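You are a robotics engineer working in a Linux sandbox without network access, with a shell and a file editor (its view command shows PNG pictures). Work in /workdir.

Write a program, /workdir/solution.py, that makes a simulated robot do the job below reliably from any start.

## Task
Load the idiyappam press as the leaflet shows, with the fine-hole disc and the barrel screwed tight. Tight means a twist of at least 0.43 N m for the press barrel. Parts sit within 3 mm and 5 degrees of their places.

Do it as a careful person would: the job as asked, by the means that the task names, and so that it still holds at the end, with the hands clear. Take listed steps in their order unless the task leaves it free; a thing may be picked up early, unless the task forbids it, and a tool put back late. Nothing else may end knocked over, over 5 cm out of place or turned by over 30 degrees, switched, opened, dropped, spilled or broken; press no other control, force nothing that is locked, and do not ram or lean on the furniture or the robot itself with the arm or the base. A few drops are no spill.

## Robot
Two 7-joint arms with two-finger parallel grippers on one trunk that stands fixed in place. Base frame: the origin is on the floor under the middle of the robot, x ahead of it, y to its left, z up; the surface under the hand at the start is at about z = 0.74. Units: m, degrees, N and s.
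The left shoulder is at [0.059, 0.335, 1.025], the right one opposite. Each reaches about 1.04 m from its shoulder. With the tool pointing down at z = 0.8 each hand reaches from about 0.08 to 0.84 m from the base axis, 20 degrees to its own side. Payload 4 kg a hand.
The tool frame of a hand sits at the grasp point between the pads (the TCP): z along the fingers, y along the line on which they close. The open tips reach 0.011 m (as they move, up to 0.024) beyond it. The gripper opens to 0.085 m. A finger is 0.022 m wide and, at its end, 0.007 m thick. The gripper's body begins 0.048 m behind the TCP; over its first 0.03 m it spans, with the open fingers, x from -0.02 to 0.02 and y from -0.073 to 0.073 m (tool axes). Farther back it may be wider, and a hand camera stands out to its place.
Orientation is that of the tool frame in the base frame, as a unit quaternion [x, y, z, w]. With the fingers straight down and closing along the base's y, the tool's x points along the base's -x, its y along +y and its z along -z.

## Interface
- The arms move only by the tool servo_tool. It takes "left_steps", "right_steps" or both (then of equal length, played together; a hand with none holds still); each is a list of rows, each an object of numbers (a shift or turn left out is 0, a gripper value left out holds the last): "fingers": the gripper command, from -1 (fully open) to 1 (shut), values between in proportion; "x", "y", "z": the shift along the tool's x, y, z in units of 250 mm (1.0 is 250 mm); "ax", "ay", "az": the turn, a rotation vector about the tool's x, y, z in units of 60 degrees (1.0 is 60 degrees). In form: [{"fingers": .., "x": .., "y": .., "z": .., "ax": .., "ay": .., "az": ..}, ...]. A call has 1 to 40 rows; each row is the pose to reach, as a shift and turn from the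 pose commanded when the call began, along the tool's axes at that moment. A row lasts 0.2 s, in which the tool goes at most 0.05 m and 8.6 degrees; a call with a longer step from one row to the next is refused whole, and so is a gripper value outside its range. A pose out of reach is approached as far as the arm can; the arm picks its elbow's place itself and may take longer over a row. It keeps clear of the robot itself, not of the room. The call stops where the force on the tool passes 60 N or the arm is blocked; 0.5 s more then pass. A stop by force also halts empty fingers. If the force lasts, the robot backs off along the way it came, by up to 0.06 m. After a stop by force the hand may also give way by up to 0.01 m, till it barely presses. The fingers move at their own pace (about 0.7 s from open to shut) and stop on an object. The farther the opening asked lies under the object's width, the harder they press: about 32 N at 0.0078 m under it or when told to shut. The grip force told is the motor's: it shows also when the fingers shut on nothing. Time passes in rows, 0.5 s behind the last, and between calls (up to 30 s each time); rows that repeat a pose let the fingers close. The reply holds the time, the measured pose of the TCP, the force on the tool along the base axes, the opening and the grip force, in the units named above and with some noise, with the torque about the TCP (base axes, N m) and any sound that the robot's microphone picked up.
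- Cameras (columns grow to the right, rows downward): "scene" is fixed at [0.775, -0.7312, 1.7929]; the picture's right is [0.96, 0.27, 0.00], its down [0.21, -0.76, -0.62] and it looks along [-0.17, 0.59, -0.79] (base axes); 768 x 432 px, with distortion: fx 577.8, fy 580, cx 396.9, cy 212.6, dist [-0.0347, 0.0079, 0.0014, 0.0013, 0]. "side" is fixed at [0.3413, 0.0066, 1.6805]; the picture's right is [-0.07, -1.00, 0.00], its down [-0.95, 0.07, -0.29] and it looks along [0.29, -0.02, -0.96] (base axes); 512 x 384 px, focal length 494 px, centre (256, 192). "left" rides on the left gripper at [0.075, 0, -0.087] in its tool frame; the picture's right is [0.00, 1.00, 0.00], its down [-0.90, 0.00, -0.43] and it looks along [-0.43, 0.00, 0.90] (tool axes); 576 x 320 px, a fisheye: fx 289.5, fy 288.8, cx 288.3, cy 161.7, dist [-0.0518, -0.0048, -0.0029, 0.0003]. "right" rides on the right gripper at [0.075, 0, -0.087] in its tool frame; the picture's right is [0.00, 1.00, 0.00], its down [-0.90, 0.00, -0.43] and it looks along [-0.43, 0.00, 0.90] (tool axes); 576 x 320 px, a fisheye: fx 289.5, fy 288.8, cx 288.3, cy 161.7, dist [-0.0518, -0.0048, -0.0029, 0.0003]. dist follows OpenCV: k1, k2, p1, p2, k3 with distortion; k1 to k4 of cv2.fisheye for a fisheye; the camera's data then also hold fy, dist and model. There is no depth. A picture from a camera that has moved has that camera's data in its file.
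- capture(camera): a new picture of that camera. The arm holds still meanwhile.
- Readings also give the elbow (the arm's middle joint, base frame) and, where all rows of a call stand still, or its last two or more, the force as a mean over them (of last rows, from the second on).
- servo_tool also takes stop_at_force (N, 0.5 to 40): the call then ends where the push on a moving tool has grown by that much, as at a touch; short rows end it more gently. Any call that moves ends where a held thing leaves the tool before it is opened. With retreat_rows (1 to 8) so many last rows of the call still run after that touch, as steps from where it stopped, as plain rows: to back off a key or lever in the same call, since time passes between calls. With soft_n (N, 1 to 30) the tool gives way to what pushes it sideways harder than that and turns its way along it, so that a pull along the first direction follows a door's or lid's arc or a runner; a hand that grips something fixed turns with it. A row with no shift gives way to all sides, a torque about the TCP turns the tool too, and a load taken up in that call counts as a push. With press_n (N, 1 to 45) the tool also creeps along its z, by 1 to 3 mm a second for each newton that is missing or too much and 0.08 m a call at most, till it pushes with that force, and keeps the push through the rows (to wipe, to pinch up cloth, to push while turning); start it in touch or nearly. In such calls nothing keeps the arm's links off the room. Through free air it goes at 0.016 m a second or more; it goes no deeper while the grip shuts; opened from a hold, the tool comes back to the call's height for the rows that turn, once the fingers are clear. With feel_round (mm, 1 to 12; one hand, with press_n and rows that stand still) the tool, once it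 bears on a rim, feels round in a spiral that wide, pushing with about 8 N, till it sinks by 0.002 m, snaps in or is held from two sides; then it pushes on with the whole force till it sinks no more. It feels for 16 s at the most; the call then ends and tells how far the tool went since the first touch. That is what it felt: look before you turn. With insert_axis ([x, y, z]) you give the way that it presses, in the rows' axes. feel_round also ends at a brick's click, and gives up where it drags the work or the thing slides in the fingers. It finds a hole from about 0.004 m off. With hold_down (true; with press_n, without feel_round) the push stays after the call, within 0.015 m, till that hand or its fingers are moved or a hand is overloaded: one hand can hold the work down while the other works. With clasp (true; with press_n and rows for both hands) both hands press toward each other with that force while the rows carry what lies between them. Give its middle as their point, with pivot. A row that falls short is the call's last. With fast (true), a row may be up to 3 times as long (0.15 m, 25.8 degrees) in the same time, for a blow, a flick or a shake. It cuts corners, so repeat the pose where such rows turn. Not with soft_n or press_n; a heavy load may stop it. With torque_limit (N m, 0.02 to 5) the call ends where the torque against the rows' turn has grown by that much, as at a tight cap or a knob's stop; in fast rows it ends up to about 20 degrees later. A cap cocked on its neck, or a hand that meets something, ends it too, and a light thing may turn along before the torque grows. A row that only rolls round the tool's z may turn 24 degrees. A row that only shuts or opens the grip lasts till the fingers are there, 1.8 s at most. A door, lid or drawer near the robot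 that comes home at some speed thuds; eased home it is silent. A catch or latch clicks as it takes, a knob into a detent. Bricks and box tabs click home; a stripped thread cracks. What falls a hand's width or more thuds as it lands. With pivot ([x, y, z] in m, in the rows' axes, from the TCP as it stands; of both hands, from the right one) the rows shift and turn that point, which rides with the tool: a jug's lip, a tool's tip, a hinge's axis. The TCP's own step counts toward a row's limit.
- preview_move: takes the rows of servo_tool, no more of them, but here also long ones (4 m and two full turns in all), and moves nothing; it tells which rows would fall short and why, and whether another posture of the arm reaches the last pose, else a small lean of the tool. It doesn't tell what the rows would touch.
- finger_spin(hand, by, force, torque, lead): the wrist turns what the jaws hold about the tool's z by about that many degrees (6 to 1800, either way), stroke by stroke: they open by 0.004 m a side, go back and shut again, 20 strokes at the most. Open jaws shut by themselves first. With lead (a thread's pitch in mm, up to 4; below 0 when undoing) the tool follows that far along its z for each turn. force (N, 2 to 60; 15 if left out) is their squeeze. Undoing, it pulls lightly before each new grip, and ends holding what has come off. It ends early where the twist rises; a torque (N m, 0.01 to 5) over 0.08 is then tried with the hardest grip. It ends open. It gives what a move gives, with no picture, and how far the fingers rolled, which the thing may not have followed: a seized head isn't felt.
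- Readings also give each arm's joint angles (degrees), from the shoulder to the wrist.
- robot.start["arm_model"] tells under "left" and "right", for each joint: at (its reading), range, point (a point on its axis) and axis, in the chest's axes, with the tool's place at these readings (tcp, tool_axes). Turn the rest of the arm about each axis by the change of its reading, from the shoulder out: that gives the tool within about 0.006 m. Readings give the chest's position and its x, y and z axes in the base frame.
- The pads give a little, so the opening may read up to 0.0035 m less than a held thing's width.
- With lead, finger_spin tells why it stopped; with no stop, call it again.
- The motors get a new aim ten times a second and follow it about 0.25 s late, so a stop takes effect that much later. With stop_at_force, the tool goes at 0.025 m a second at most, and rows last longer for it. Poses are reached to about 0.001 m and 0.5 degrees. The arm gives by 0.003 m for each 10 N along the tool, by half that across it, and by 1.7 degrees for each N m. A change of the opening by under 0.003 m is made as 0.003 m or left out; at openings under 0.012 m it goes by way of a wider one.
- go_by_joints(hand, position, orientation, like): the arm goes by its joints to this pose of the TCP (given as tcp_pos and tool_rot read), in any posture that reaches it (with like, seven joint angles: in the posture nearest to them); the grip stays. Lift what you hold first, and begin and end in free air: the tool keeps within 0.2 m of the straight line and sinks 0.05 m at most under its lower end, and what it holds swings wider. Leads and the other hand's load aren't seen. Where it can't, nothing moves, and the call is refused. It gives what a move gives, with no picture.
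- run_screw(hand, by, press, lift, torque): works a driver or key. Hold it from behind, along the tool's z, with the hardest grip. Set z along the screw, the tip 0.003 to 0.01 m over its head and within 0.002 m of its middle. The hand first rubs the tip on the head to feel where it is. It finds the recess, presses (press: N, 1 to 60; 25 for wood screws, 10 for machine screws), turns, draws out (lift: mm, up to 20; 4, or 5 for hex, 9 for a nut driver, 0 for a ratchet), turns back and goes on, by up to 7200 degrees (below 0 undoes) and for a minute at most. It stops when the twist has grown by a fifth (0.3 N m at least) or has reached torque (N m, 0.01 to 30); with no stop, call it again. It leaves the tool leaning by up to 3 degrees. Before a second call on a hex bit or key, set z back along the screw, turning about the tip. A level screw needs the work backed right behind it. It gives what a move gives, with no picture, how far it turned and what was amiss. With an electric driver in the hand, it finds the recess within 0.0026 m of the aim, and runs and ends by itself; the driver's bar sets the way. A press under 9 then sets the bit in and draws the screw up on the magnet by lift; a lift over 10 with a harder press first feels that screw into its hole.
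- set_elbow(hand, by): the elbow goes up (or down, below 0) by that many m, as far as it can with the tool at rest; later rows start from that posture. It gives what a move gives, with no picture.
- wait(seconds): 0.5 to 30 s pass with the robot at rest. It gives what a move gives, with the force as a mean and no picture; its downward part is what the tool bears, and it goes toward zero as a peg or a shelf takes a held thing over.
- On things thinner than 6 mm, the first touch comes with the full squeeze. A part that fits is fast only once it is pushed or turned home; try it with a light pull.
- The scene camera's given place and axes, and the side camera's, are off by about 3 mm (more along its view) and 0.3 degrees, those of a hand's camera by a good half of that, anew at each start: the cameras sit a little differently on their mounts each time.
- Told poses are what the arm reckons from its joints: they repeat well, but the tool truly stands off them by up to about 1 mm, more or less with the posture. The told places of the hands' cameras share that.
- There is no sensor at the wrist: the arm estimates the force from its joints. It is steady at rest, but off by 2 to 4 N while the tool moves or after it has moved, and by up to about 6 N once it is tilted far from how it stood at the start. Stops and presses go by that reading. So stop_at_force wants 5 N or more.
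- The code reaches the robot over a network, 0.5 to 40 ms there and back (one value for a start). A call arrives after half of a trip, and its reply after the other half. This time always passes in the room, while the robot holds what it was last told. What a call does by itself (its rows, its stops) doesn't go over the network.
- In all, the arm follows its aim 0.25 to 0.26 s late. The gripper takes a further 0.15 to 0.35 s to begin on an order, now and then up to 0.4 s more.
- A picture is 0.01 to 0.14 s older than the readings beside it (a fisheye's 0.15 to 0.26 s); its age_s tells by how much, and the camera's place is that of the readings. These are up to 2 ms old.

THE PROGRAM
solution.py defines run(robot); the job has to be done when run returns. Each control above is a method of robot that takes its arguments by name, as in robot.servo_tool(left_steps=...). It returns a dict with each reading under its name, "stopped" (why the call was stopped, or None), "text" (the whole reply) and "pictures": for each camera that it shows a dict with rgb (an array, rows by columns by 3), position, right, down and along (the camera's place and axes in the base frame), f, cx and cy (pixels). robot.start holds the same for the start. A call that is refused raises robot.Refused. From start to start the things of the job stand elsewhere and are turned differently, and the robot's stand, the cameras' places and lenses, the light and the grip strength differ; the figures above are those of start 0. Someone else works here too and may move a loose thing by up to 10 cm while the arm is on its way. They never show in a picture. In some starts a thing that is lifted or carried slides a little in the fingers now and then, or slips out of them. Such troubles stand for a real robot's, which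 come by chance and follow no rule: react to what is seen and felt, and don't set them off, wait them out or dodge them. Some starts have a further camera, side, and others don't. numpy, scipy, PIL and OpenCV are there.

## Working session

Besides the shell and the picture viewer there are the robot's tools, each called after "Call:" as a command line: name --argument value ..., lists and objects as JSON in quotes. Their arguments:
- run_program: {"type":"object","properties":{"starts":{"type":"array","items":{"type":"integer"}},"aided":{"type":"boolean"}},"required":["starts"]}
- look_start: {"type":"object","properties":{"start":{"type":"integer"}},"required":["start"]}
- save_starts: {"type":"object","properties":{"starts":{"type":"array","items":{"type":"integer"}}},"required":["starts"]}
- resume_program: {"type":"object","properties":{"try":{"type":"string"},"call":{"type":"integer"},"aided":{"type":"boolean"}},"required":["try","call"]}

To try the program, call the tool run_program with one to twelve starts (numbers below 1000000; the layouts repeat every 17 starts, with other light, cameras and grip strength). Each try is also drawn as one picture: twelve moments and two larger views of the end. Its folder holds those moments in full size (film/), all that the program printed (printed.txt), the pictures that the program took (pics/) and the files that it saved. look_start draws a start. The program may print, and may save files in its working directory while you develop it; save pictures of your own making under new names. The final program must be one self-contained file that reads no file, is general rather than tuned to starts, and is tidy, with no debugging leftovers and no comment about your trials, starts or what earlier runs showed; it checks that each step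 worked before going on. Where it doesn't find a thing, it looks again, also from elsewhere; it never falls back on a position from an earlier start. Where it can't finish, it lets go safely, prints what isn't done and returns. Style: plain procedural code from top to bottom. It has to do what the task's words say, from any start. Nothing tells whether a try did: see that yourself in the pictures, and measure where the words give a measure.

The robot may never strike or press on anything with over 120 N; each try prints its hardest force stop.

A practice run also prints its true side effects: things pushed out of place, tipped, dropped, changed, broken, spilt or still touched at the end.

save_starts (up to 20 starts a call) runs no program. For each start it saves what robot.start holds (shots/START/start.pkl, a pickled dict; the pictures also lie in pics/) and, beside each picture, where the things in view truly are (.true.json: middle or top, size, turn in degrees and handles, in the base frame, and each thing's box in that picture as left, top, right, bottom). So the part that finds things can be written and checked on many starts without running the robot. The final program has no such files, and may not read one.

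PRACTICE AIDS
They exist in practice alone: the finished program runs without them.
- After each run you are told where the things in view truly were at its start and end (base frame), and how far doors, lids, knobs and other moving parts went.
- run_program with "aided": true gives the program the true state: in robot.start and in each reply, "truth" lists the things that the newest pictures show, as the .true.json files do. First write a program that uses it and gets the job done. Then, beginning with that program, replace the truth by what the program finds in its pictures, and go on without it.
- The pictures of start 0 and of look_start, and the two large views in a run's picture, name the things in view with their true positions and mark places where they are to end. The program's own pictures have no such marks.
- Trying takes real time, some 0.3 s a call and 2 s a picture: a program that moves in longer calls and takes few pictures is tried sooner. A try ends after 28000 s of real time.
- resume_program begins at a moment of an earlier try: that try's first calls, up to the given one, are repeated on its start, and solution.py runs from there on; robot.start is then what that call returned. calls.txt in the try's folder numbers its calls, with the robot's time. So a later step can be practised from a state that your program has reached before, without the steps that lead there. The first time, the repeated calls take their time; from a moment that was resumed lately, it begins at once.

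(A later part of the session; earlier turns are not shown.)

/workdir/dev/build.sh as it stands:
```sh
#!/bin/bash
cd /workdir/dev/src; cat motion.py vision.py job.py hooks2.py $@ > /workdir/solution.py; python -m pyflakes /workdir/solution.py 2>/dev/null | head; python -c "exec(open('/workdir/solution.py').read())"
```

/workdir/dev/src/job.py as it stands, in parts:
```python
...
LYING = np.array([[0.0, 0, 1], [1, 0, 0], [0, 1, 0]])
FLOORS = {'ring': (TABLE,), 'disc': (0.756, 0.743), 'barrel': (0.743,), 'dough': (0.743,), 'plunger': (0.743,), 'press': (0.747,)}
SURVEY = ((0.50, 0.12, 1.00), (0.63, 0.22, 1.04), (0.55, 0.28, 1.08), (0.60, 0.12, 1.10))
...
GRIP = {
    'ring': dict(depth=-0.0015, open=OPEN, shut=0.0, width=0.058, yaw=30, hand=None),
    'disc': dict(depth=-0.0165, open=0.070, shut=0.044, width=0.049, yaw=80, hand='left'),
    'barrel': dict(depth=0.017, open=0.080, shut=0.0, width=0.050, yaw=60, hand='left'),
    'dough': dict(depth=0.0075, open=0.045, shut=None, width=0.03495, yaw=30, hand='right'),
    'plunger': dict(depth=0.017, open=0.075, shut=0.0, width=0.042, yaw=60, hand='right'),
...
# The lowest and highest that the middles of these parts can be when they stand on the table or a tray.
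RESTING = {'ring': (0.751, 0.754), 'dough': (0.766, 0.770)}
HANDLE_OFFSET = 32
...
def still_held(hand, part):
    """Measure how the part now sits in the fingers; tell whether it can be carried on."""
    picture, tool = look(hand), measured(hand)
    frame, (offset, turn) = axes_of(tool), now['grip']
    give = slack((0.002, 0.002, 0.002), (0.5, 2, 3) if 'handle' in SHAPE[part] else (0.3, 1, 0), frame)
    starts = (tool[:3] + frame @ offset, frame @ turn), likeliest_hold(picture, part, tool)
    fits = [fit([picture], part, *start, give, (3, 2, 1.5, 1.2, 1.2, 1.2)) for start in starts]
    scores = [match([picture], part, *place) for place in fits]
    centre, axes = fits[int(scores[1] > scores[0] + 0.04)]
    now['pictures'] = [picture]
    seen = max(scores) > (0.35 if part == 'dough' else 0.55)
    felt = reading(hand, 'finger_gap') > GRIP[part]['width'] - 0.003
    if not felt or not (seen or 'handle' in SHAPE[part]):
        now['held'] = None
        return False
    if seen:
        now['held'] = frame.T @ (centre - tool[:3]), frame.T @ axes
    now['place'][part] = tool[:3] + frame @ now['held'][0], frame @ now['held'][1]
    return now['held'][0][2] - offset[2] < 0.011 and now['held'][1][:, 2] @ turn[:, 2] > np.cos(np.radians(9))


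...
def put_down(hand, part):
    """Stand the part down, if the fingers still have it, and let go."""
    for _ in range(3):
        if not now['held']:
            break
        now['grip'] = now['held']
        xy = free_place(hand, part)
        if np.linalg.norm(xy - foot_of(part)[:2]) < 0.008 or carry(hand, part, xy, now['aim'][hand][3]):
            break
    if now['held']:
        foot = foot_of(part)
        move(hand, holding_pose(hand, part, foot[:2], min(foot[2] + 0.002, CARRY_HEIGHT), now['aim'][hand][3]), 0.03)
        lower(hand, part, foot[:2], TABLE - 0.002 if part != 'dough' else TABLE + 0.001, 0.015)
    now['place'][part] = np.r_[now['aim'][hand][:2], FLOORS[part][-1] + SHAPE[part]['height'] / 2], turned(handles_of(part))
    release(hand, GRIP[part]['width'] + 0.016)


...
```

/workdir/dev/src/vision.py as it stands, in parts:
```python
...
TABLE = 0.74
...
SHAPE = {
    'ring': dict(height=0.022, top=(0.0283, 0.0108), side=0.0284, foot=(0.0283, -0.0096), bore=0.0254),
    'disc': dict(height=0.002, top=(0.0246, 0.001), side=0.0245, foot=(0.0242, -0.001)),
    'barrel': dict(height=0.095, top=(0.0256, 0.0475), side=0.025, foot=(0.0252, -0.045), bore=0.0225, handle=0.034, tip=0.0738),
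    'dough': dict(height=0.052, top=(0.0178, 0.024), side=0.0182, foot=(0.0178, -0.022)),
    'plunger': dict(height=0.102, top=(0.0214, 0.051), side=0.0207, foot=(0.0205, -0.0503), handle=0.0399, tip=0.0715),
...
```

```bash
cd /workdir; cat dev/src/motion.py dev/src/vision.py
```

```text
"""Load the idiyappam press: ring, fine-hole disc, barrel screwed tight, dough, plunger in line with the handles.

The parts are found by fitting their outlines in the hand cameras' pictures.
A pose is (x, y, z, yaw, lean toward x, lean toward y) of the TCP, in m and degrees; all angles 0 means fingers down.
A part's place is its middle and its axes, z along its length and x along its handles.
"""
import cv2
import numpy as np
from scipy.spatial.transform import Rotation

# What the program knows at the moment: the last reply, the hands' aims, the parts' places and what is held.
now = {}


# ---------------------------------------------------------------- moving the hands

DOWN = np.diag([-1.0, 1.0, -1.0])
SHOULDER = {'left': np.array([0.059, 0.335, 1.025]), 'right': np.array([0.059, -0.335, 1.025])}
SIDE = {'left': 1, 'right': -1}
WRIST_TO_TCP = 0.3095
REACH = 0.722
OPEN = 0.085


def heading(degrees):
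    return np.array([np.cos(np.radians(degrees)), np.sin(np.radians(degrees))])


def bearing(v):
    return np.degrees(np.arctan2(v[1], v[0]))


def nearest(angle, wanted, period=360.0):
    """The angle, give or take whole periods, that lies nearest to the wanted one."""
    return wanted + (angle - wanted + period / 2) % period - period / 2


def pose_of(xy, z, yaw, lean=(0.0, 0.0)):
    return np.array([xy[0], xy[1], z, yaw, lean[0], lean[1]], float)


def axes_of(pose):
    lean = Rotation.from_rotvec([pose[5], -pose[4], 0.0], degrees=True)
    return (lean * Rotation.from_euler('z', pose[3], degrees=True)).as_matrix() @ DOWN


def reading(hand, name):
    return np.array(now['reply'][hand + '_' + name], float)


def measured(hand):
    """The hand's pose as the readings have it."""
    axes = Rotation.from_quat(reading(hand, 'tool_rot')).as_matrix()
    out = axes[:2, 2]
    lean = np.degrees(np.arctan2(np.linalg.norm(out), -axes[2, 2])) * out / (np.linalg.norm(out) + 1e-12)
    flat = axes_of(pose_of((0, 0), 0, 0, lean)) @ DOWN
    yaw = bearing((flat.T @ axes @ DOWN)[:2, 0])
    place = reading(hand, 'tcp_pos')
    return pose_of(place, place[2], nearest(yaw, now['aim'][hand][3]), lean)


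def tip_length(gap):
    """How far the fingertips reach beyond the TCP at this opening."""
    return np.sqrt(0.057 ** 2 - (gap / 2 - 0.0055) ** 2) - 0.0324


def in_reach(hand, pose, point=(0.0, 0.0, 0.0)):
    """The pose that brings this point of the tool to the given one, leaning outward just as far as the arm needs."""
    pose = pose.copy()
    out = pose[:2] - SHOULDER[hand][:2]
    for _ in range(70):
        if np.linalg.norm(pose[:3] - axes_of(pose) @ np.add(point, [0, 0, WRIST_TO_TCP]) - SHOULDER[hand]) < REACH:
            break
        pose[4:] += 0.5 * out / np.linalg.norm(out)
    pose[:3] -= axes_of(pose) @ point
    return pose


def play(hand, poses, gap=None, **options):
    """Play the poses as the rows of one call; tell whether it ran to its end."""
    start = now['aim'][hand]
    back = axes_of(start).T
    rows = []
    for pose in poses:
        if np.allclose(pose[4:], start[4:]):
            turn = np.array([0.0, 0.0, start[3] - pose[3]])
        else:
            turn = Rotation.from_matrix(back @ axes_of(pose)).as_rotvec(degrees=True)
        values = np.r_[back @ (pose[:3] - start[:3]) / 0.25, turn / 60]
        rows.append(dict(zip(('x', 'y', 'z', 'ax', 'ay', 'az'), values.tolist())))
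        if gap is not None:
            rows[-1]['fingers'] = float(np.clip(1 - 2 * gap / OPEN, -1, 1))
    now['reply'] = now['robot'].servo_tool(**{hand + '_steps': rows}, **options)
    now['aim'][hand] = poses[-1].copy()
    if now['reply']['stopped']:
        now['aim'][hand] = measured(hand)
    return not now['reply']['stopped']


def glide(hand, goal, speed=0.2, gap=None, spin=40.0, **options):
    """Go to the goal in a straight line; tell whether nothing stopped the hand."""
    start = now['aim'][hand].copy()
    change = goal - start
    if not np.allclose(change[[0, 1, 2, 4, 5]], 0):
        spin = min(spin, 40.0)
    seconds = max(np.linalg.norm(change[:3]) / speed, (abs(change[3]) + np.linalg.norm(change[4:])) / spin)
    count = max(1, int(np.ceil(seconds / 0.2)))
    poses = [start + change * (i + 1) / count for i in range(count)] + [goal]
    most = 40 if np.allclose(change[4:], 0) else 20
    for first in range(0, len(poses), most):
        if not play(hand, poses[first:first + most], gap, **options):
            return False
    return True


def move(hand, goal, speed=0.2, gap=None, **options):
    """Glide to the goal and correct until the readings agree; tell whether the hand is there."""
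    for _ in range(3):
        if not glide(hand, goal, speed, gap, **options):
            return False
        actual = measured(hand)
        if np.linalg.norm((actual - goal)[:3]) < 0.0016 and np.abs(actual - goal)[3:].max() < 1.2:
            return True
        now['aim'][hand] = actual
    return np.linalg.norm((actual - goal)[:3]) < 0.004


def shifted(hand, dz=0.0, dyaw=0.0):
    return now['aim'][hand] + [0, 0, dz, dyaw, 0, 0]


def fingers(hand, gap):
    """Ask for this opening; give the one reached."""
    play(hand, [now['aim'][hand]] * 3, gap)
    return float(reading(hand, 'finger_gap'))


def tuck_elbow(hand):
    """Bring the elbow back up where turning the wrist has swung it out."""
    out = now['aim'][hand][:2] - SHOULDER[hand][:2]
    if (reading(hand, 'elbow') - SHOULDER[hand])[:2] @ heading(bearing(out) + 90 * SIDE[hand]) > 0.08:
        now['reply'] = now['robot'].set_elbow(hand=hand, by=0.3)


def take_posture(hand, pose, like=(-13, 31, -49, 82, 23, 79, 143)):
    """Go to the pose by the joints; where the arm finds no way there, aim a little higher."""
    for rise in np.linspace(0, 0.035, 8):
        try:
            now['reply'] = now['robot'].go_by_joints(
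                hand=hand, position=(pose[:3] + [0, 0, rise]).tolist(), like=list(like),
                orientation=Rotation.from_matrix(axes_of(pose)).as_quat().tolist())
        except now['robot'].Refused:
            continue
        now['aim'][hand] = pose.copy()
        now['aim'][hand] = measured(hand)
        return
    raise RuntimeError(f'the {hand} arm finds no way to its posture')


# ---------------------------------------------------------------- outlines in pictures

TABLE = 0.74
UP = np.array([0.0, 0.0, 1.0])
# Radii and heights about each part's middle; the press is the barrel with the ring on its foot.
SHAPE = {
    'ring': dict(height=0.022, top=(0.0283, 0.0108), side=0.0284, foot=(0.0283, -0.0096), bore=0.0254),
    'disc': dict(height=0.002, top=(0.0246, 0.001), side=0.0245, foot=(0.0242, -0.001)),
    'barrel': dict(height=0.095, top=(0.0256, 0.0475), side=0.025, foot=(0.0252, -0.045), bore=0.0225, handle=0.034, tip=0.0738),
    'dough': dict(height=0.052, top=(0.0178, 0.024), side=0.0182, foot=(0.0178, -0.022)),
    'plunger': dict(height=0.102, top=(0.0214, 0.051), side=0.0207, foot=(0.0205, -0.0503), handle=0.0399, tip=0.0715),
}
SHAPE['press'] = dict(SHAPE['barrel'], foot=(0.0283, -0.054))
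HIDDEN, SHARP, FAINT = 0, 1, 2
GOLD, WHITE, LIGHT, CLEAR = 0, 1, 2, 3


def unit(v):
    return v / (np.linalg.norm(v, axis=-1, keepdims=True) + 1e-12)


def turned(yaw):
    return Rotation.from_rotvec(np.multiply.outer(yaw, UP), degrees=True).as_matrix()


def circle(radius, z, count):
    angle = np.arange(count) * 2 * np.pi / count
    return np.stack([radius * np.cos(angle), radius * np.sin(angle), z + 0 * angle], -1)


def project(picture, points):
    """The column and row at which the fisheye shows these points."""
    x, y, z = np.moveaxis((points - picture['position']) @ picture['axes'], -1, 0)
    radius = np.hypot(x, y) + 1e-12
    angle = np.arctan2(radius, z)
    scale = angle * np.polyval(np.r_[picture['dist'][::-1], 1.0], angle ** 2) / radius
    return picture['f'] * x * scale + picture['cx'] - 0.5, picture['fy'] * y * scale + picture['cy'] - 0.5


def colours_at(picture, points):
    u, v = (w.reshape(-1, w.shape[-1]).astype(np.float32) for w in project(picture, points))
    rows = [cv2.remap(picture['colours'], u[i:i + 30000], v[i:i + 30000], cv2.INTER_LINEAR,
                      borderMode=cv2.BORDER_REPLICATE) for i in range(0, len(u), 30000)]
    return np.concatenate(rows).reshape(points.shape[:-1] + (4,))


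def prepare(picture, table_colour, tool, gap):
    """Add to the picture how golden, white and light each pixel is beside the table, and whether it is clear of the fingers."""
    log = np.log(cv2.GaussianBlur(picture['rgb'] * (128 / table_colour), (0, 0), 0.7) + 15)
    red, green, blue = np.moveaxis(log, -1, 0)
    clear = np.zeros(red.shape, np.uint8)
    cv2.circle(clear, (int(picture['cx']), int(picture['cy'])), 280, 1, -1)
    clear[:2] = clear[-2:] = 0
    tip = tip_length(gap)
    for side in (-1, 1):
        for x, y, z in (((-0.011, 0.011), (0.0, 0.009), (-0.05, 0.0)), ((-0.018, 0.018), (0.002, 0.04), (-0.09, -0.047))):
            box = np.array([[a, side * (gap / 2 + b), tip + c] for a in x for b in y for c in z])
            corners = np.stack(project(picture, tool[:3] + box @ axes_of(tool).T), -1)
            cv2.fillConvexPoly(clear, cv2.convexHull(corners.round().astype(np.int32)), 0)
    white = 2 * (red + blue) - 4 * green - 2 * np.maximum(np.abs(red - blue) - 0.2, 0)
    glare = np.clip((cv2.GaussianBlur(picture['rgb'][..., :2].min(-1).astype(float), (0, 0), 0.7) - 225) / 20, 0, 1)
    gold = red - blue + glare * np.maximum(0.7 - red + blue, 0)
    picture['colours'] = np.dstack([gold, np.maximum(1.6 * white, -0.7), log.mean(-1), clear]).astype(np.float32)
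    return picture


def end_edge(radius, z, side, eye, count=48):
    """The rim of a cylinder's end, as points, tangents, outward directions and the kind of edge that the eye sees."""
    radial = circle(1.0, 0.0, count)
    faces_seen = (eye @ radial.T > radius) * 1 + (side * (eye[..., 2:] - z) > 0)
    return [radius * radial + z * UP, np.cross(UP, radial), radial + side * UP, faces_seen]


def side_edges(radius, low, high, eye, count, kind):
    """The two lines at which a cylinder's side passes out of the eye's sight."""
    distance = np.hypot(eye[..., :1], eye[..., 1:2])
    spread = np.arccos(np.minimum(1, radius / distance)) * np.repeat([-1, 1], count)
    angle = np.arctan2(eye[..., 1:2], eye[..., :1]) + spread
    radial = np.stack([np.cos(angle), np.sin(angle), 0 * angle], -1)
    heights = np.tile(np.linspace(low, high, count + 2)[1:-1], 2)
    return [radius * radial + heights[:, None] * UP, UP, radial, np.where(spread != 0, kind, HIDDEN)]


def outline(part, centre, axes, eye, handles=True):
    """The part's edges as the eye sees them: points, directions across them, kinds and distances."""
    shape = SHAPE[part]
    local_eye = np.einsum('...j,...jk->...k', eye - centre, axes)
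    mirror = 'handle' in shape
    top, foot = end_edge(*shape['top'], 1, local_eye), end_edge(*shape['foot'], -1, local_eye)
    if mirror:
        top[3] = np.minimum(top[3], SHARP)
    if part == 'plunger':
        foot[3] = np.where(foot[3], FAINT, HIDDEN)
    edges = [top, foot, side_edges(shape['side'], shape['foot'][1], shape['top'][1], local_eye,
                                   int(shape['height'] / 0.0061), FAINT if mirror else SHARP)]
    if 'bore' in shape:
        edges.append(end_edge(shape['bore'], shape['top'][1], 1, local_eye)[:3] + [np.full(48, FAINT)])
    if mirror and handles:
        for side in (-1, 1):
            frame, root = np.array([[0.0, side, 0], [0, 0, 1], [side, 0, 0]]), shape['handle'] * UP
            handle_eye = (local_eye - root) @ frame.T
            for points, tangent, outward, kind in (side_edges(0.0059, 0.04, 0.069, handle_eye, 10, SHARP),
                                                   end_edge(0.004, shape['tip'], 1, handle_eye, 20)):
                edges.append([points @ frame + root, tangent @ frame, outward @ frame, kind * (kind == SHARP)])
    sizes = [local_eye.shape[:-1] + edge[3].shape[-1:] for edge in edges]
    points, tangent, outward = (np.concatenate([np.broadcast_to(edge[i], size + (3,)) for edge, size in zip(edges, sizes)], -2)
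                                @ np.swapaxes(axes, -1, -2) for i in range(3))
    kind = np.concatenate([np.broadcast_to(edge[3], size) for edge, size in zip(edges, sizes)], -1)
    points = points + centre[..., None, :]
    across = unit(np.cross(tangent, points - eye))
    across *= np.sign(np.sum(across * outward, -1, keepdims=True))
    return points, across, kind, np.linalg.norm(points - eye, axis=-1)


def tint(part):
    return WHITE if part == 'dough' else GOLD


def match(pictures, part, centres, axes, handles=True):
    """How well the part's outline at each of these places agrees with the pictures, 1 at best."""
    total, seen = 0.0, 0.0
    for picture in pictures:
        points, across, kind, distance = outline(part, centres, axes, picture['position'], handles)
        step = across * np.maximum(2.2 * distance / picture['f'], 0.0025 if part == 'dough' else 0.001)[..., None]
        inside, outside = colours_at(picture, points - step), colours_at(picture, points + step)
        share = (kind == SHARP) * (outside[..., CLEAR] > 0.5) / np.sum(kind == SHARP, -1, keepdims=True)
        contrast = np.clip((inside - outside)[..., tint(part)] / 0.4, -0.5, 1)
        total = total + np.sum(share * contrast, -1) * face_fits(picture, part, centres, axes)
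        seen = seen + np.sum(share, -1)
    return total / np.maximum(seen, min(1.5, 0.7 * len(pictures)))


def face_fits(picture, part, centres, axes):
    """Tell the barrel's dark mouth from the plunger's bright top."""
    if part not in ('barrel', 'plunger') or np.min(axes[..., 2, 2]) < 0.7:
        return 1.0
    radius, z = SHAPE[part]['top']
    middle, rim = (np.median(colours_at(picture, centres[..., None, :] + circle(r, z, 12) @ np.swapaxes(axes, -1, -2))[..., LIGHT], -1)
                   for r in (0.4 * radius, 0.94 * radius))
    hollow = np.clip((rim - middle - 0.1) / 0.3, 0, 1)
    return 1 - 0.4 * (hollow if part == 'plunger' else 1 - hollow)


def fine_holes(picture, centre, axes):
    """How strongly small dark dots show all round the face of a disc."""
    points = np.array([circle(radius, 0.001, 120) for radius in np.linspace(0.008, 0.017, 19)])
    values = colours_at(picture, centre + points @ axes.T)
    dots = cv2.morphologyEx(values[..., LIGHT].copy(), cv2.MORPH_BLACKHAT, np.ones((9, 13), np.uint8)) * values[..., CLEAR]
    distance = np.linalg.norm(centre - picture['position'])
    return np.sort(dots.reshape(19, 8, 15).max((0, 2)))[2] * (distance / 0.2) ** 2


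def search(pictures, part, stances, around, reach, step=0.003):
    """Likely places of the part within reach of a point, the best first."""
    offsets = np.stack(np.meshgrid(*[np.arange(-reach, reach, step)] * 2), -1).reshape(-1, 2)
    places = around[:2] + offsets[np.linalg.norm(offsets, axis=1) < reach]
    places = places[(places[:, 0] > 0.3) & (places[:, 0] < 0.88)]
    radius, top = SHAPE[part]['top']
    spins = turned(np.arange(0, 180, 3) if 'handle' in SHAPE[part] else np.zeros(1))
    found = []
    for z, axes in stances:
        grid = np.c_[places, np.full(len(places), z)]
        rim = grid[:, None] + circle(0.9 * radius, top - 0.001, 12) @ axes.T
        likely = np.zeros(len(grid), bool)
        for picture in pictures:
            values = colours_at(picture, rim)
            likely |= np.sum((values[..., tint(part)] > 0.3) & (values[..., CLEAR] > 0.5), 1) >= 7
        grid = grid[likely]
        score = match(pictures, part, grid, axes, handles=False) if len(grid) else np.zeros(1)
        for _ in range(6):
            if score.max() < 0.3:
                break
            centre = grid[score.argmax()]
            score[np.linalg.norm(grid - centre, axis=1) < 0.012] = 0
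            level = np.array([way for way in axes @ spins if abs(way[2, 0]) < 0.5])
            scores = match(pictures, part, np.tile(centre, (len(level), 1)), level)
            found.append((scores.max(), centre, level[scores.argmax()]))
    return sorted(found, key=lambda item: -item[0])


def slack(shift, turn=(0, 0, 0), frame=np.eye(3)):
    """How far a fit may shift (m) and turn (degrees) a part along and about the axes of the frame."""
    return np.kron(np.eye(2), frame) * np.r_[shift, turn]


def fit(pictures, part, centre, axes, freedom, widths=(5, 4, 3, 2, 1.5, 1.2, 1.2)):
    """Shift and turn the part until its outline lies on the edges in the pictures."""
    offsets = np.arange(-12, 12.1, 0.5)
    places = (offsets[1:] + offsets[:-1]) / 2
    start_centre, start_axes, amounts = centre, axes, np.zeros(6)
    for width in np.maximum(widths, 4 if part == 'dough' else 0):
        stiffness, pull = np.eye(6), -amounts
        for picture in pictures:
            points, across, kind, distance = outline(part, centre, axes, picture['position'])
            pixel = distance[:, None] / picture['f']
            values = colours_at(picture, points[:, None] + (across * pixel)[:, None] * offsets[:, None])
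            steps = 2 * (values[:, :-1] - values[:, 1:])
            colour = np.where(kind[:, None] == SHARP, np.maximum(steps[..., tint(part)], 0), 0.5 * steps[..., tint(part)])
            near = (colour ** 2 + 0.5 * steps[..., LIGHT] ** 2) * np.exp(-0.5 * (places / width) ** 2)
            found = near @ places / (near.sum(1) + 1e-9)
            weight = near.max(1) / (near.max(1) + 0.08 ** 2) / (1 + (2 * found / width) ** 2)
            weight *= np.choose(kind, [0, 1, 0.5]) * values[:, len(offsets) // 2, CLEAR]
            lever = np.hstack([across, np.radians(np.cross(points - centre, across))]) / pixel @ freedom
            stiffness = stiffness + (lever.T * weight) @ lever
            pull = pull + (lever.T * weight) @ found
        amounts = amounts + np.linalg.solve(stiffness, pull)
        centre = start_centre + freedom[:3] @ amounts
        axes = Rotation.from_rotvec(freedom[3:] @ amounts, degrees=True).as_matrix() @ start_axes
    return centre, axes
```

```bash
cd /workdir; cat dev/src/hooks2.py dev/src/exp_ring.py
```

```text
# ---------------------------------------------------------------- development hooks
import pickle, sys, traceback
np.set_printoptions(suppress=True, linewidth=250, precision=4)
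DATA, TRUTH, FULL, LOUD = [], {}, [], []
NAMES = {'press ring': 'ring', 'fine-hole disc': 'disc', 'press barrel': 'barrel', 'dough roll': 'dough', 'press plunger': 'plunger'}
_play, _look, _run, _print = play, look, run, print
def _log(loud, *a):
    FULL.append(' '.join(map(str, a)))
    if loud: _print(*a)
def print(*a): _log(True, *a)
def _truth(r):
    out = {NAMES.get(t['name'], t['name']): t for t in r.get('truth') or []}
    TRUTH.update(out); return out
def _stack(n=2):
    f = sys._getframe(n); out = []
    while f and f.f_code.co_name not in ('job', 'run'):
        if f.f_code.co_name not in ('glide', 'move', '<genexpr>', 'g'): out.append(f.f_code.co_name)
        f = f.f_back
    return '<'.join(out[:4])
def play(hand, poses, gap=None, **options):
    ok = _play(hand, poses, gap, **options)
    r = now['reply']; _truth(r); m = measured(hand)
    snd = [l for l in r['text'].split('\n') if l and not l.startswith(('clock', 'left_', 'right_', 'chest', 'left joints', 'right joints', 'stopped', 'hardest press', 'stops so far'))]
    if snd or (r['stopped'] and 'as was asked' not in r['stopped']):
        LOUD.append(1)
        if len(LOUD) < 7: _print('!%.0f' % r['clock'], hand[0], _stack(), (r['stopped'] or '')[:70], str(snd)[:90])
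    _log(False, '  %6.1f' % r['clock'], hand[0].upper(), _stack(), poses[-1][:3], np.round(poses[-1][3:], 1), 'err', np.round((m - poses[-1])[:3] * 1000, 1), np.round((m - poses[-1])[3:], 1),
          'gap', r[hand + '_finger_gap'], r[hand + '_grip_force'], 'F', r[hand + '_contact_force'], 'Mz', r[hand + '_moment'][2], 'E', np.round(r[hand + '_elbow'], 2), np.round(r[hand + '_joint angles']).astype(int), options or '', ('STOP ' + r['stopped'][:110]) if r['stopped'] else '', snd or '')
    return ok
class _Robot:
    def __init__(self, robot): self.robot = robot; self.calls = 0
    def __getattr__(self, name):
        a = getattr(self.robot, name)
        if not callable(a) or name == 'Refused': return a
        def g(**kw):
            r = a(**kw); self.calls += 1; self.last = _truth(r); return r
        return g
def look(hand):
    pic = _look(hand)
    d = {k: v for k, v in pic.items() if k not in ('rgb', 'colours')}
    d['png'] = cv2.imencode('.png', np.ascontiguousarray(pic['rgb'][:, :, ::-1]))[1]
    d.update(truth=now['robot'].last, all_truth=dict(TRUTH), hand=hand, tag=_stack(), pose=measured(hand), gap=float(reading(hand, 'finger_gap')), clock=now['reply']['clock'],
             T=now['table colour'][hand], mount=now['mount'][hand], grip=now.get('grip'), call=now['robot'].calls, state=pickle.dumps({k: v for k, v in now.items() if k not in ('robot', 'reply', 'pictures')}))
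    DATA.append(d); _log(False, 'PIC', len(DATA) - 1, 'call', now['robot'].calls, d['tag'])
    return pic
def _err(part, centre, axes, hand=None):
    t = TRUTH.get('barrel' if part == 'press' else part)
    tilt = np.degrees(np.arccos(min(1, axes[2, 2])))
    if not t: return '%s yaw %.1f tilt %.1f' % (centre, bearing(axes[:2, 0]), tilt)
    h = SHAPE[part]['height'] / 2
    return '%s err %s foot err %s yaw err %.1f tilt %.1f/%s' % (centre, np.round((centre - t['centre']) * 1000, 1), np.round((centre - axes[:, 2] * h - t['centre'])[:2] * 1000, 1), nearest(bearing(axes[:2, 0]) - t['yaw'], 0, 180) * ('handle' in SHAPE[part]), tilt, t['tilt'])
_still_held, _recognise, _lower, _calibrate, _let_go = still_held, recognise, lower, calibrate, let_go_of_barrel
def still_held(hand, part):
    ok = _still_held(hand, part)
    if now['held']:
        c, a = now['place'][part]
        _log(not ok, 'HELD', len(DATA) - 1, part, ok, _err(part, c, a), 'm %.2f' % match(now['pictures'], part, c, a), 'off', np.round(now['held'][0] * 1000, 1))
    else:
        _log(True, 'LOST', len(DATA) - 1, part, 'gap', reading(hand, 'finger_gap'), {k: TRUTH.get(part, {}).get(k) for k in ('centre', 'tilt')})
    return ok
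def recognise(pictures, part, reach, *a, **k):
    ok = _recognise(pictures, part, reach, *a, **k)
    c, ax = now['place'][part]
    _log(False, 'SEEN' if ok else 'UNSEEN', len(DATA) - 1, part, reach, _err(part, c, ax), 'm %.2f' % match(pictures, part, c, ax), _stack())
    return ok
def lower(hand, part, *a, **k):
    z = _lower(hand, part, *a, **k); _log(False, 'LOWERED', part, round(z, 4)); return z
def calibrate(hand, *a):
    _calibrate(hand, *a); _log(False, 'CALIBRATE', hand, now['mount'][hand] * 1000, _err('ring', *now['place']['ring']))
_tighten = tighten
def tighten(*a):
    t = _tighten(*a); _log(True, 'TWIST', np.round(t, 2)); return t
_stands_in, _dough_is_in, _turn_tight = stands_in, dough_is_in, turn_tight
def stands_in(hand, part, target, z):
    ok = _stands_in(hand, part, target, z); _log(not ok, 'STANDS', part, ok, _err(part, *now['place'][part])); return ok
def dough_is_in(hand):
    ok = _dough_is_in(hand); _log(not ok, 'DOUGHIN', len(DATA) - 1, ok); return ok
_feel = feel_height
def feel_height(hand, xy, gap, high, low):
    h = _feel(hand, xy, gap, high, low); _log(gap > 0 or h > TABLE + 0.012, 'FELT %.1f' % (1000 * (h - TABLE)), TRUTH.get('barrel', {}).get('centre') if gap else ''); return h
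def _loud(f):
    def g(*a, **k):
        _log(True, '%6.1f' % now['reply']['clock'], 'call', now['robot'].calls, f.__name__, *[x for x in a if isinstance(x, str)], 'from', _stack())
        return f(*a, **k)
    return g
hunt, put_down = _loud(hunt), _loud(put_down)
for _n in ('stand_up', 'pinch_up_disc'):
    if _n in globals(): globals()[_n] = _loud(globals()[_n])
def run(robot):
    _truth(robot.start)
    try:
        (globals().get('experiment') or _run)(_Robot(robot))
    except Exception as e:
        _log(True, traceback.format_exc()[-900:])
    _log(True, 'END %.0f s, %d calls, %d pictures' % (now['reply']['clock'], now['robot'].calls, len(DATA)))
    open('full.txt', 'w').write('\n'.join(FULL) + '\n')
    pickle.dump(DATA, open('data.pkl', 'wb'))

def resume_state(robot, hands):
    now.update(robot=robot, reply=robot.start, place={}, spares=[], plain=[], misses=0, held=None, mount={hand: np.zeros(3) for hand in SIDE})
    now['table colour'] = {}
    for hand, yaw in hands.items():
        now['aim'][hand] = pose_of((0, 0), 0, yaw)
        now['aim'][hand] = measured(hand)
def resume(robot, run, pic):
    now.update(pickle.loads(pickle.load(open('/workdir/runs/%s/data.pkl' % run, 'rb'))[pic]['state']))
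    now.update(robot=robot, reply=robot.start, pictures=[])
def truth_now(*parts):
    now['robot'].capture(camera='scene')
    return [(p, TRUTH[p]['centre'], TRUTH[p]['yaw'], TRUTH[p]['tilt']) for p in parts if p in TRUTH]

import os
RNG = np.random.default_rng(int.from_bytes(os.urandom(4), 'little'))
def near_tray():
    while True:
        name = RNG.choice(['blue tray', 'green tray']); t = TRUTH[name]
        xy = np.array([RNG.uniform(0.45, 0.72), RNG.uniform(-0.2, 0.2)])
        d = (xy - t['centre'][:2]) @ np.array([heading(t['yaw']), heading(t['yaw'] + 90)]).T
        e = np.abs(d) - np.array(t['size'][:2]) / 2
        dist = np.linalg.norm(np.maximum(e, 0)) + min(e.max(), 0)
        others = [TRUTH[n]['centre'][:2] for n in ('barrel', 'dough', 'plunger', 'disc', 'slot disc', 'star disc')]
        if -0.005 < dist < 0.045 and min(np.linalg.norm(xy - o) for o in others) > 0.07:
            return name, xy, dist
_close_on = close_on
def close_on(hand, part, pose):
    ok = _close_on(hand, part, pose)
    _log(True, ' close', hand[0], 'yaw %.0f' % pose[3], ok, 'Fz', reading(hand, 'contact_force')[2], 'dz %.1f' % (1000 * (measured(hand)[2] - pose[2]))); return ok
def drops():
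    for _ in range(4):
        name, xy, dist = near_tray()
        hand = hand_for('ring'); pick(hand, 'ring')
        if carry(hand, 'ring', xy, now['aim'][hand][3]):
            fingers(hand, 0.07); now['held'] = None
        put_down(hand, 'ring')
        now['robot'].capture(camera='scene'); before = np.array(TRUTH[name]['centre'])
        _log(True, 'DROPPED by', name, '%.0f mm' % (dist * 1000), TRUTH['ring']['centre'], TRUTH['ring']['tilt'])
        find(hand, 'ring', now['aim'][hand][3])
        set_ring()
        now['robot'].capture(camera='scene')
        _log(True, ' tray moved %.0f mm' % (1000 * np.linalg.norm(before - TRUTH[name]['centre'])))
STEPS = (STEPS[0], ('drops', drops))
put_down = put_down.__closure__[0].cell_contents
```

```bash
cd /workdir/dev/src; cp job.py job_073.py
python - <<'E'
s=open('job.py').read()
def rep(a,b):
    global s
    assert s.count(a)==1,(a,s.count(a)); s=s.replace(a,b)
rep("if not felt or not (seen or 'handle' in SHAPE[part]):","if not felt or not (seen or GRIP[part]['shut'] == 0):")
rep("FLOORS = {'ring': (TABLE,), 'disc': (0.756, 0.743), 'barrel': (0.743,), 'dough': (0.743,), 'plunger': (0.743,), 'press': (0.747,)}",
    "FLOORS = {'ring': (TABLE, 0.749), 'disc': (0.756, 0.743), 'barrel': (0.743,), 'dough': (0.743,), 'plunger': (0.743,),\n          'press': (0.747,)}")
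rep("FLOORS[part][-1]","min(FLOORS[part])")
rep("RESTING = {'ring': (0.751, 0.754)","RESTING = {'ring': (0.751, 0.758)")
open('job.py','w').write(s)
E
diff job_073.py job.py; cd /workdir; dev/build.sh exp_ring.py
```

```text
7c7,8
< FLOORS = {'ring': (TABLE,), 'disc': (0.756, 0.743), 'barrel': (0.743,), 'dough': (0.743,), 'plunger': (0.743,), 'press': (0.747,)}
---
> FLOORS = {'ring': (TABLE, 0.749), 'disc': (0.756, 0.743), 'barrel': (0.743,), 'dough': (0.743,), 'plunger': (0.743,),
>           'press': (0.747,)}
201c202
< RESTING = {'ring': (0.751, 0.754), 'dough': (0.766, 0.770)}
---
> RESTING = {'ring': (0.751, 0.758), 'dough': (0.766, 0.770)}
445c446
<     if not felt or not (seen or 'handle' in SHAPE[part]):
---
>     if not felt or not (seen or GRIP[part]['shut'] == 0):
560c561
<     now['place'][part] = np.r_[now['aim'][hand][:2], FLOORS[part][-1] + SHAPE[part]['height'] / 2], turned(handles_of(part))
---
>     now['place'][part] = np.r_[now['aim'][hand][:2], min(FLOORS[part]) + SHAPE[part]['height'] / 2], turned(handles_of(part))
```

Call:
run_program --starts '[1108,1109,1110,1111,1112,1113]' --aided true

```text
start 1108: the program ran to its end; ended at 244 s after 234 calls; force stops 0; side effects: none; picture: runs/074_start1108/film.png
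truly, at the start (base frame, m): press ring middle [0.652, -0.071, 0.751], turned -88.0 degrees; fine-hole disc middle [0.593, 0.16, 0.757], turned -88.0 degrees; dough roll middle [0.603, -0.259, 0.77], turned -95.0 degrees; press plunger middle [0.699, -0.308, 0.795], turned -95.0 degrees; press barrel middle [0.698, 0.163, 0.791], turned -88.0 degrees; star disc middle [0.59, 0.23, 0.757], turned -88.0 degrees; slot disc middle [0.595, 0.09, 0.757], turned -88.0 degrees; blue tray middle [0.648, 0.162, 0.748], turned -88.0 degrees; green tray middle [0.654, -0.304, 0.745], turned -95.0 degrees
truly, at the end (base frame, m): press ring middle [0.448, 0.0, 0.751], turned -86.0 degrees; fine-hole disc middle [0.593, 0.16, 0.757], turned -88.0 degrees; dough roll middle [0.603, -0.259, 0.77], turned -95.0 degrees; press plunger middle [0.699, -0.308, 0.795], turned -95.0 degrees; press barrel middle [0.698, 0.163, 0.791], turned -88.0 degrees; star disc middle [0.59, 0.23, 0.757], turned -88.0 degrees; green tray middle [0.654, -0.304, 0.745], turned -95.0 degrees; blue tray middle [0.648, 0.162, 0.748], turned -88.0 degrees; slot disc middle [0.595, 0.09, 0.757], turned -88.0 degrees
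 close r yaw -30 True Fz -0.7 dz 1.0
DROPPED by green tray 31 mm [0.524, -0.189, 0.751] 0
 close r yaw -30 True Fz 1.3 dz 0.5
!63 r shift_held<carry<set_ring<drops stopped in row 5 (right hand): the held thing left the tool; the comma []
LOST 17 ring gap 0.0476 {'centre': [0.51, -0.145, 0.751], 'tilt': 0}
 close r yaw -30 True Fz 2.0 dz 0.7
 tray moved 0 mm
 close r yaw -30 True Fz 1.0 dz 0.5
DROPPED by blue tray 43 mm [0.498, 0.044, 0.751] 0
 close l yaw 30 True Fz -0.6 dz 0.9
 tray moved 0 mm
 close r yaw -30 True Fz -0.1 dz 0.7
DROPPED by green tray 28 mm [0.531, -0.167, 0.754] 7
 close r yaw -30 True Fz 0.8 dz 0.2
 tray moved 0 mm
 close r yaw -30 True Fz 2.0 dz -0.4
DROPPED by blue tray 33 mm [0.508, 0.086, 0.751] 0
 close l yaw 0 True Fz 0.0 dz 0.7
 tray moved 0 mm
The press is loaded.
END 244 s, 234 calls, 74 pictures

start 1109: the program ran to its end; ended at 130 s after 119 calls; force stops 0; side effects: none; picture: runs/074_start1109/film.png
truly, at the start (base frame, m): press ring middle [0.645, 0.004, 0.751], turned -89.0 degrees; fine-hole disc middle [0.602, 0.178, 0.757], turned -80.0 degrees; dough roll middle [0.603, -0.19, 0.77], turned -88.0 degrees; press plunger middle [0.704, -0.226, 0.795], turned -88.0 degrees; press barrel middle [0.705, 0.195, 0.791], turned -80.0 degrees; star disc middle [0.59, 0.247, 0.757], turned -80.0 degrees; green tray middle [0.659, -0.228, 0.745], turned -88.0 degrees; slot disc middle [0.614, 0.109, 0.757], turned -80.0 degrees; blue tray middle [0.656, 0.187, 0.748], turned -80.0 degrees
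truly, at the end (base frame, m): press ring middle [0.581, 0.024, 0.757], turned -85.0 degrees; fine-hole disc middle [0.602, 0.178, 0.757], turned -80.0 degrees; dough roll middle [0.603, -0.19, 0.77], turned -88.0 degrees; press plunger middle [0.704, -0.226, 0.795], turned -88.0 degrees; press barrel middle [0.705, 0.195, 0.791], turned -80.0 degrees; star disc middle [0.59, 0.247, 0.757], turned -80.0 degrees; green tray middle [0.659, -0.228, 0.745], turned -88.0 degrees; blue tray middle [0.656, 0.187, 0.748], turned -80.0 degrees; slot disc middle [0.614, 0.109, 0.757], turned -80.0 degrees
 close l yaw 60 True Fz 0.3 dz 0.2
DROPPED by green tray 4 mm [0.539, -0.137, 0.759] 18
 close r yaw -30 True Fz 2.3 dz 1.2
 tray moved 0 mm
 close r yaw -30 True Fz 0.7 dz 0.3
DROPPED by blue tray 27 mm [0.581, 0.024, 0.757] 12
 108.0 call 95 hunt right ring from find<drops
 112.8 call 101 hunt right ring from find<drops
 117.5 call 107 hunt right ring from find<drops
 122.3 call 113 hunt right ring from find<drops
Stopped: the ring cannot be made out. Not done: drops.
END 130 s, 119 calls, 42 pictures

start 1110: the program ran to its end; ended at 260 s after 237 calls; force stops 0; side effects: none; picture: runs/074_start1110/film.png
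truly, at the start (base frame, m): press ring middle [0.645, 0.0, 0.751], turned -82.0 degrees; fine-hole disc middle [0.596, 0.191, 0.757], turned -76.0 degrees; dough roll middle [0.612, -0.196, 0.77], turned -88.0 degrees; press plunger middle [0.714, -0.232, 0.795], turned -88.0 degrees; press barrel middle [0.698, 0.216, 0.791], turned -76.0 degrees; star disc middle [0.579, 0.259, 0.757], turned -76.0 degrees; slot disc middle [0.613, 0.123, 0.757], turned -76.0 degrees; blue tray middle [0.649, 0.204, 0.748], turned -76.0 degrees; green tray middle [0.669, -0.234, 0.745], turned -88.0 degrees
truly, at the end (base frame, m): press ring middle [0.45, 0.001, 0.751], turned -72.0 degrees; fine-hole disc middle [0.596, 0.191, 0.757], turned -76.0 degrees; dough roll middle [0.612, -0.196, 0.77], turned -88.0 degrees; press plunger middle [0.714, -0.232, 0.795], turned -88.0 degrees; press barrel middle [0.698, 0.216, 0.791], turned -76.0 degrees; star disc middle [0.579, 0.259, 0.757], turned -76.0 degrees; blue tray middle [0.649, 0.204, 0.748], turned -76.0 degrees; slot disc middle [0.613, 0.123, 0.757], turned -76.0 degrees; green tray middle [0.669, -0.234, 0.745], turned -88.0 degrees
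 close l yaw 30 True Fz 0.0 dz 0.1
DROPPED by blue tray 42 mm [0.679, 0.044, 0.751] 0
 close l yaw 90 True Fz 1.4 dz 0.4
 tray moved 0 mm
 close l yaw 30 True Fz -0.9 dz -0.1
DROPPED by green tray 17 mm [0.72, -0.102, 0.758] 14
 close r yaw -90 True Fz 2.1 dz 0.5
 tray moved 0 mm
 close r yaw -30 True Fz 1.6 dz 0.2
DROPPED by blue tray 13 mm [0.523, 0.194, 0.758] 16
 close l yaw 30 True Fz -0.6 dz -0.4
 tray moved 0 mm
 close l yaw 30 True Fz 0.6 dz 0.5
DROPPED by green tray 37 mm [0.651, -0.088, 0.751] 0
 close r yaw -80 True Fz 0.9 dz -0.6
 tray moved 0 mm
The press is loaded.
END 260 s, 237 calls, 78 pictures

start 1111: the program ran to its end; ended at 246 s after 224 calls; force stops 0; side effects: none; picture: runs/074_start1111/film.png
truly, at the start (base frame, m): press ring middle [0.711, -0.038, 0.751], turned -109.0 degrees; fine-hole disc middle [0.649, 0.216, 0.757], turned -105.0 degrees; dough roll middle [0.668, -0.18, 0.77], turned -93.0 degrees; press plunger middle [0.765, -0.226, 0.795], turned -93.0 degrees; press barrel middle [0.751, 0.189, 0.791], turned -105.0 degrees; green tray middle [0.72, -0.223, 0.745], turned -93.0 degrees; slot disc middle [0.631, 0.149, 0.757], turned -105.0 degrees; star disc middle [0.668, 0.284, 0.757], turned -105.0 degrees; blue tray middle [0.703, 0.202, 0.748], turned -105.0 degrees
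truly, at the end (base frame, m): press ring middle [0.451, 0.001, 0.751], turned -112.0 degrees; fine-hole disc middle [0.649, 0.216, 0.757], turned -105.0 degrees; dough roll middle [0.668, -0.18, 0.77], turned -93.0 degrees; press plunger middle [0.765, -0.226, 0.795], turned -93.0 degrees; press barrel middle [0.751, 0.189, 0.791], turned -105.0 degrees; star disc middle [0.668, 0.284, 0.757], turned -105.0 degrees; slot disc middle [0.631, 0.149, 0.757], turned -105.0 degrees; blue tray middle [0.703, 0.202, 0.748], turned -105.0 degrees; green tray middle [0.72, -0.223, 0.745], turned -93.0 degrees
 close r yaw -30 True Fz 0.3 dz 0.4
DROPPED by green tray 43 mm [0.678, -0.065, 0.751] 0
 close r yaw -80 True Fz 0.3 dz 0.3
!63 r shift_held<carry<set_ring<drops stopped in row 5 (right hand): the held thing left the tool; the comma []
LOST 16 ring gap 0.0 {'centre': [0.586, -0.039, 0.751], 'tilt': 0}
  68.7 call 55 hunt right ring from find<set_ring<drops
 close r yaw -30 True Fz 1.8 dz -0.2
 tray moved 0 mm
 close l yaw 30 True Fz 0.7 dz -0.6
DROPPED by green tray 28 mm [0.675, -0.08, 0.751] 0
 close r yaw -90 True Fz -0.3 dz 0.4
 tray moved 0 mm
 close l yaw 30 True Fz 0.5 dz 0.8
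!181 l shift_held<carry<drops stopped in row 4 (left hand): the held thing left the tool; the comman []
LOST 51 ring gap 0.0333 {'centre': [0.451, 0.001, 0.751], 'tilt': 0}
DROPPED by blue tray 4 mm [0.451, 0.001, 0.751] 0
 tray moved 0 mm
 close l yaw 30 True Fz -0.7 dz 0.4
DROPPED by green tray 4 mm [0.624, -0.1, 0.758] 16
 close r yaw -50 True Fz 0.3 dz 1.0
 tray moved 0 mm
The press is loaded.
END 246 s, 224 calls, 71 pictures

start 1112: the program ran to its end; ended at 271 s after 251 calls; force stops 0; side effects: none; picture: runs/074_start1112/film.png
truly, at the start (base frame, m): press ring middle [0.577, -0.037, 0.751], turned -115.0 degrees; fine-hole disc middle [0.556, 0.187, 0.757], turned -87.0 degrees; dough roll middle [0.564, -0.188, 0.77], turned -100.0 degrees; press plunger middle [0.656, -0.244, 0.795], turned -100.0 degrees; press barrel middle [0.66, 0.192, 0.791], turned -87.0 degrees; green tray middle [0.612, -0.237, 0.745], turned -100.0 degrees; star disc middle [0.552, 0.257, 0.757], turned -87.0 degrees; slot disc middle [0.559, 0.117, 0.757], turned -87.0 degrees; blue tray middle [0.611, 0.19, 0.748], turned -87.0 degrees; leaflet middle [0.87, -0.032, 0.873], turned -91.0 degrees
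truly, at the end (base frame, m): press ring middle [0.451, -0.002, 0.751], turned -140.0 degrees; fine-hole disc middle [0.556, 0.187, 0.757], turned -87.0 degrees; dough roll middle [0.564, -0.188, 0.77], turned -100.0 degrees; press plunger middle [0.656, -0.244, 0.795], turned -100.0 degrees; press barrel middle [0.661, 0.192, 0.791], turned -87.0 degrees; star disc middle [0.552, 0.257, 0.757], turned -87.0 degrees; green tray middle [0.612, -0.237, 0.745], turned -100.0 degrees; blue tray middle [0.611, 0.19, 0.748], turned -87.0 degrees; slot disc middle [0.559, 0.117, 0.757], turned -87.0 degrees
  34.6 call 18 hunt right ring from pick<drops
 close r yaw -70 True Fz -0.3 dz 0.1
DROPPED by blue tray 20 mm [0.591, 0.047, 0.757] 13
  62.7 call 49 hunt right ring from find<drops
  69.2 call 55 hunt right ring from find<drops
 close l yaw 90 True Fz 2.3 dz -0.1
!91 l shift_held<carry<set_ring<drops stopped in row 4 (left hand): the held thing left the tool; the comman []
LOST 26 ring gap 0.0 {'centre': [0.609, 0.038, 0.751], 'tilt': 0}
 close l yaw 90 True Fz 1.2 dz 0.4
 tray moved 0 mm
 close l yaw 30 True Fz -0.6 dz 0.2
DROPPED by green tray 33 mm [0.49, -0.108, 0.751] 0
 close r yaw -30 True Fz -1.3 dz 0.5
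 tray moved 0 mm
 close l yaw 30 True Fz 2.1 dz 0.5
DROPPED by blue tray 17 mm [0.517, 0.046, 0.758] 14
 close l yaw 60 True Fz 1.2 dz -0.9
 tray moved 0 mm
 close r yaw -30 True Fz -2.0 dz -0.2
DROPPED by green tray 13 mm [0.502, -0.13, 0.758] 15
 close r yaw -30 True Fz -2.5 dz -0.4
 tray moved 0 mm
The press is loaded.
END 271 s, 251 calls, 83 pictures

start 1113: the program ran to its end; ended at 236 s after 210 calls; force stops 0; side effects: none; picture: runs/074_start1113/film.png
truly, at the start (base frame, m): press ring middle [0.66, -0.072, 0.751], turned -95.0 degrees; fine-hole disc middle [0.59, 0.14, 0.757], turned -97.0 degrees; dough roll middle [0.603, -0.249, 0.77], turned -91.0 degrees; press plunger middle [0.702, -0.29, 0.795], turned -91.0 degrees; press barrel middle [0.694, 0.128, 0.791], turned -97.0 degrees; star disc middle [0.598, 0.21, 0.757], turned -97.0 degrees; slot disc middle [0.581, 0.071, 0.757], turned -97.0 degrees; blue tray middle [0.644, 0.134, 0.748], turned -97.0 degrees; green tray middle [0.657, -0.29, 0.745], turned -91.0 degrees
truly, at the end (base frame, m): press ring middle [0.452, 0.002, 0.751], turned -95.0 degrees; fine-hole disc middle [0.59, 0.14, 0.757], turned -97.0 degrees; dough roll middle [0.603, -0.249, 0.77], turned -91.0 degrees; press plunger middle [0.702, -0.29, 0.795], turned -91.0 degrees; press barrel middle [0.694, 0.128, 0.791], turned -97.0 degrees; star disc middle [0.598, 0.21, 0.757], turned -97.0 degrees; green tray middle [0.657, -0.29, 0.745], turned -91.0 degrees; slot disc middle [0.581, 0.071, 0.757], turned -97.0 degrees; blue tray middle [0.644, 0.134, 0.748], turned -97.0 degrees
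 close r yaw -30 True Fz -0.3 dz -0.0
DROPPED by blue tray 11 mm [0.537, 0.01, 0.758] 15
 close l yaw 60 True Fz 0.7 dz -0.4
 tray moved 0 mm
 close r yaw -30 True Fz 1.0 dz 0.3
DROPPED by blue tray 13 mm [0.511, 0.018, 0.757] 14
 close l yaw 30 True Fz 0.2 dz 0.5
 tray moved 0 mm
 close l yaw 30 True Fz 0.3 dz -0.1
DROPPED by blue tray 28 mm [0.545, -0.003, 0.757] 12
 close r yaw -100 True Fz 0.3 dz -0.2
 tray moved 0 mm
 close l yaw 30 True Fz 0.2 dz -0.1
DROPPED by blue tray 11 mm [0.517, 0.019, 0.758] 14
 close l yaw 30 True Fz 0.6 dz 0.3
 tray moved 0 mm
The press is loaded.
END 236 s, 210 calls, 62 pictures
```

```bash
cd /workdir; cp dev/final_069.py solution.py
```

```text
(no output)
```

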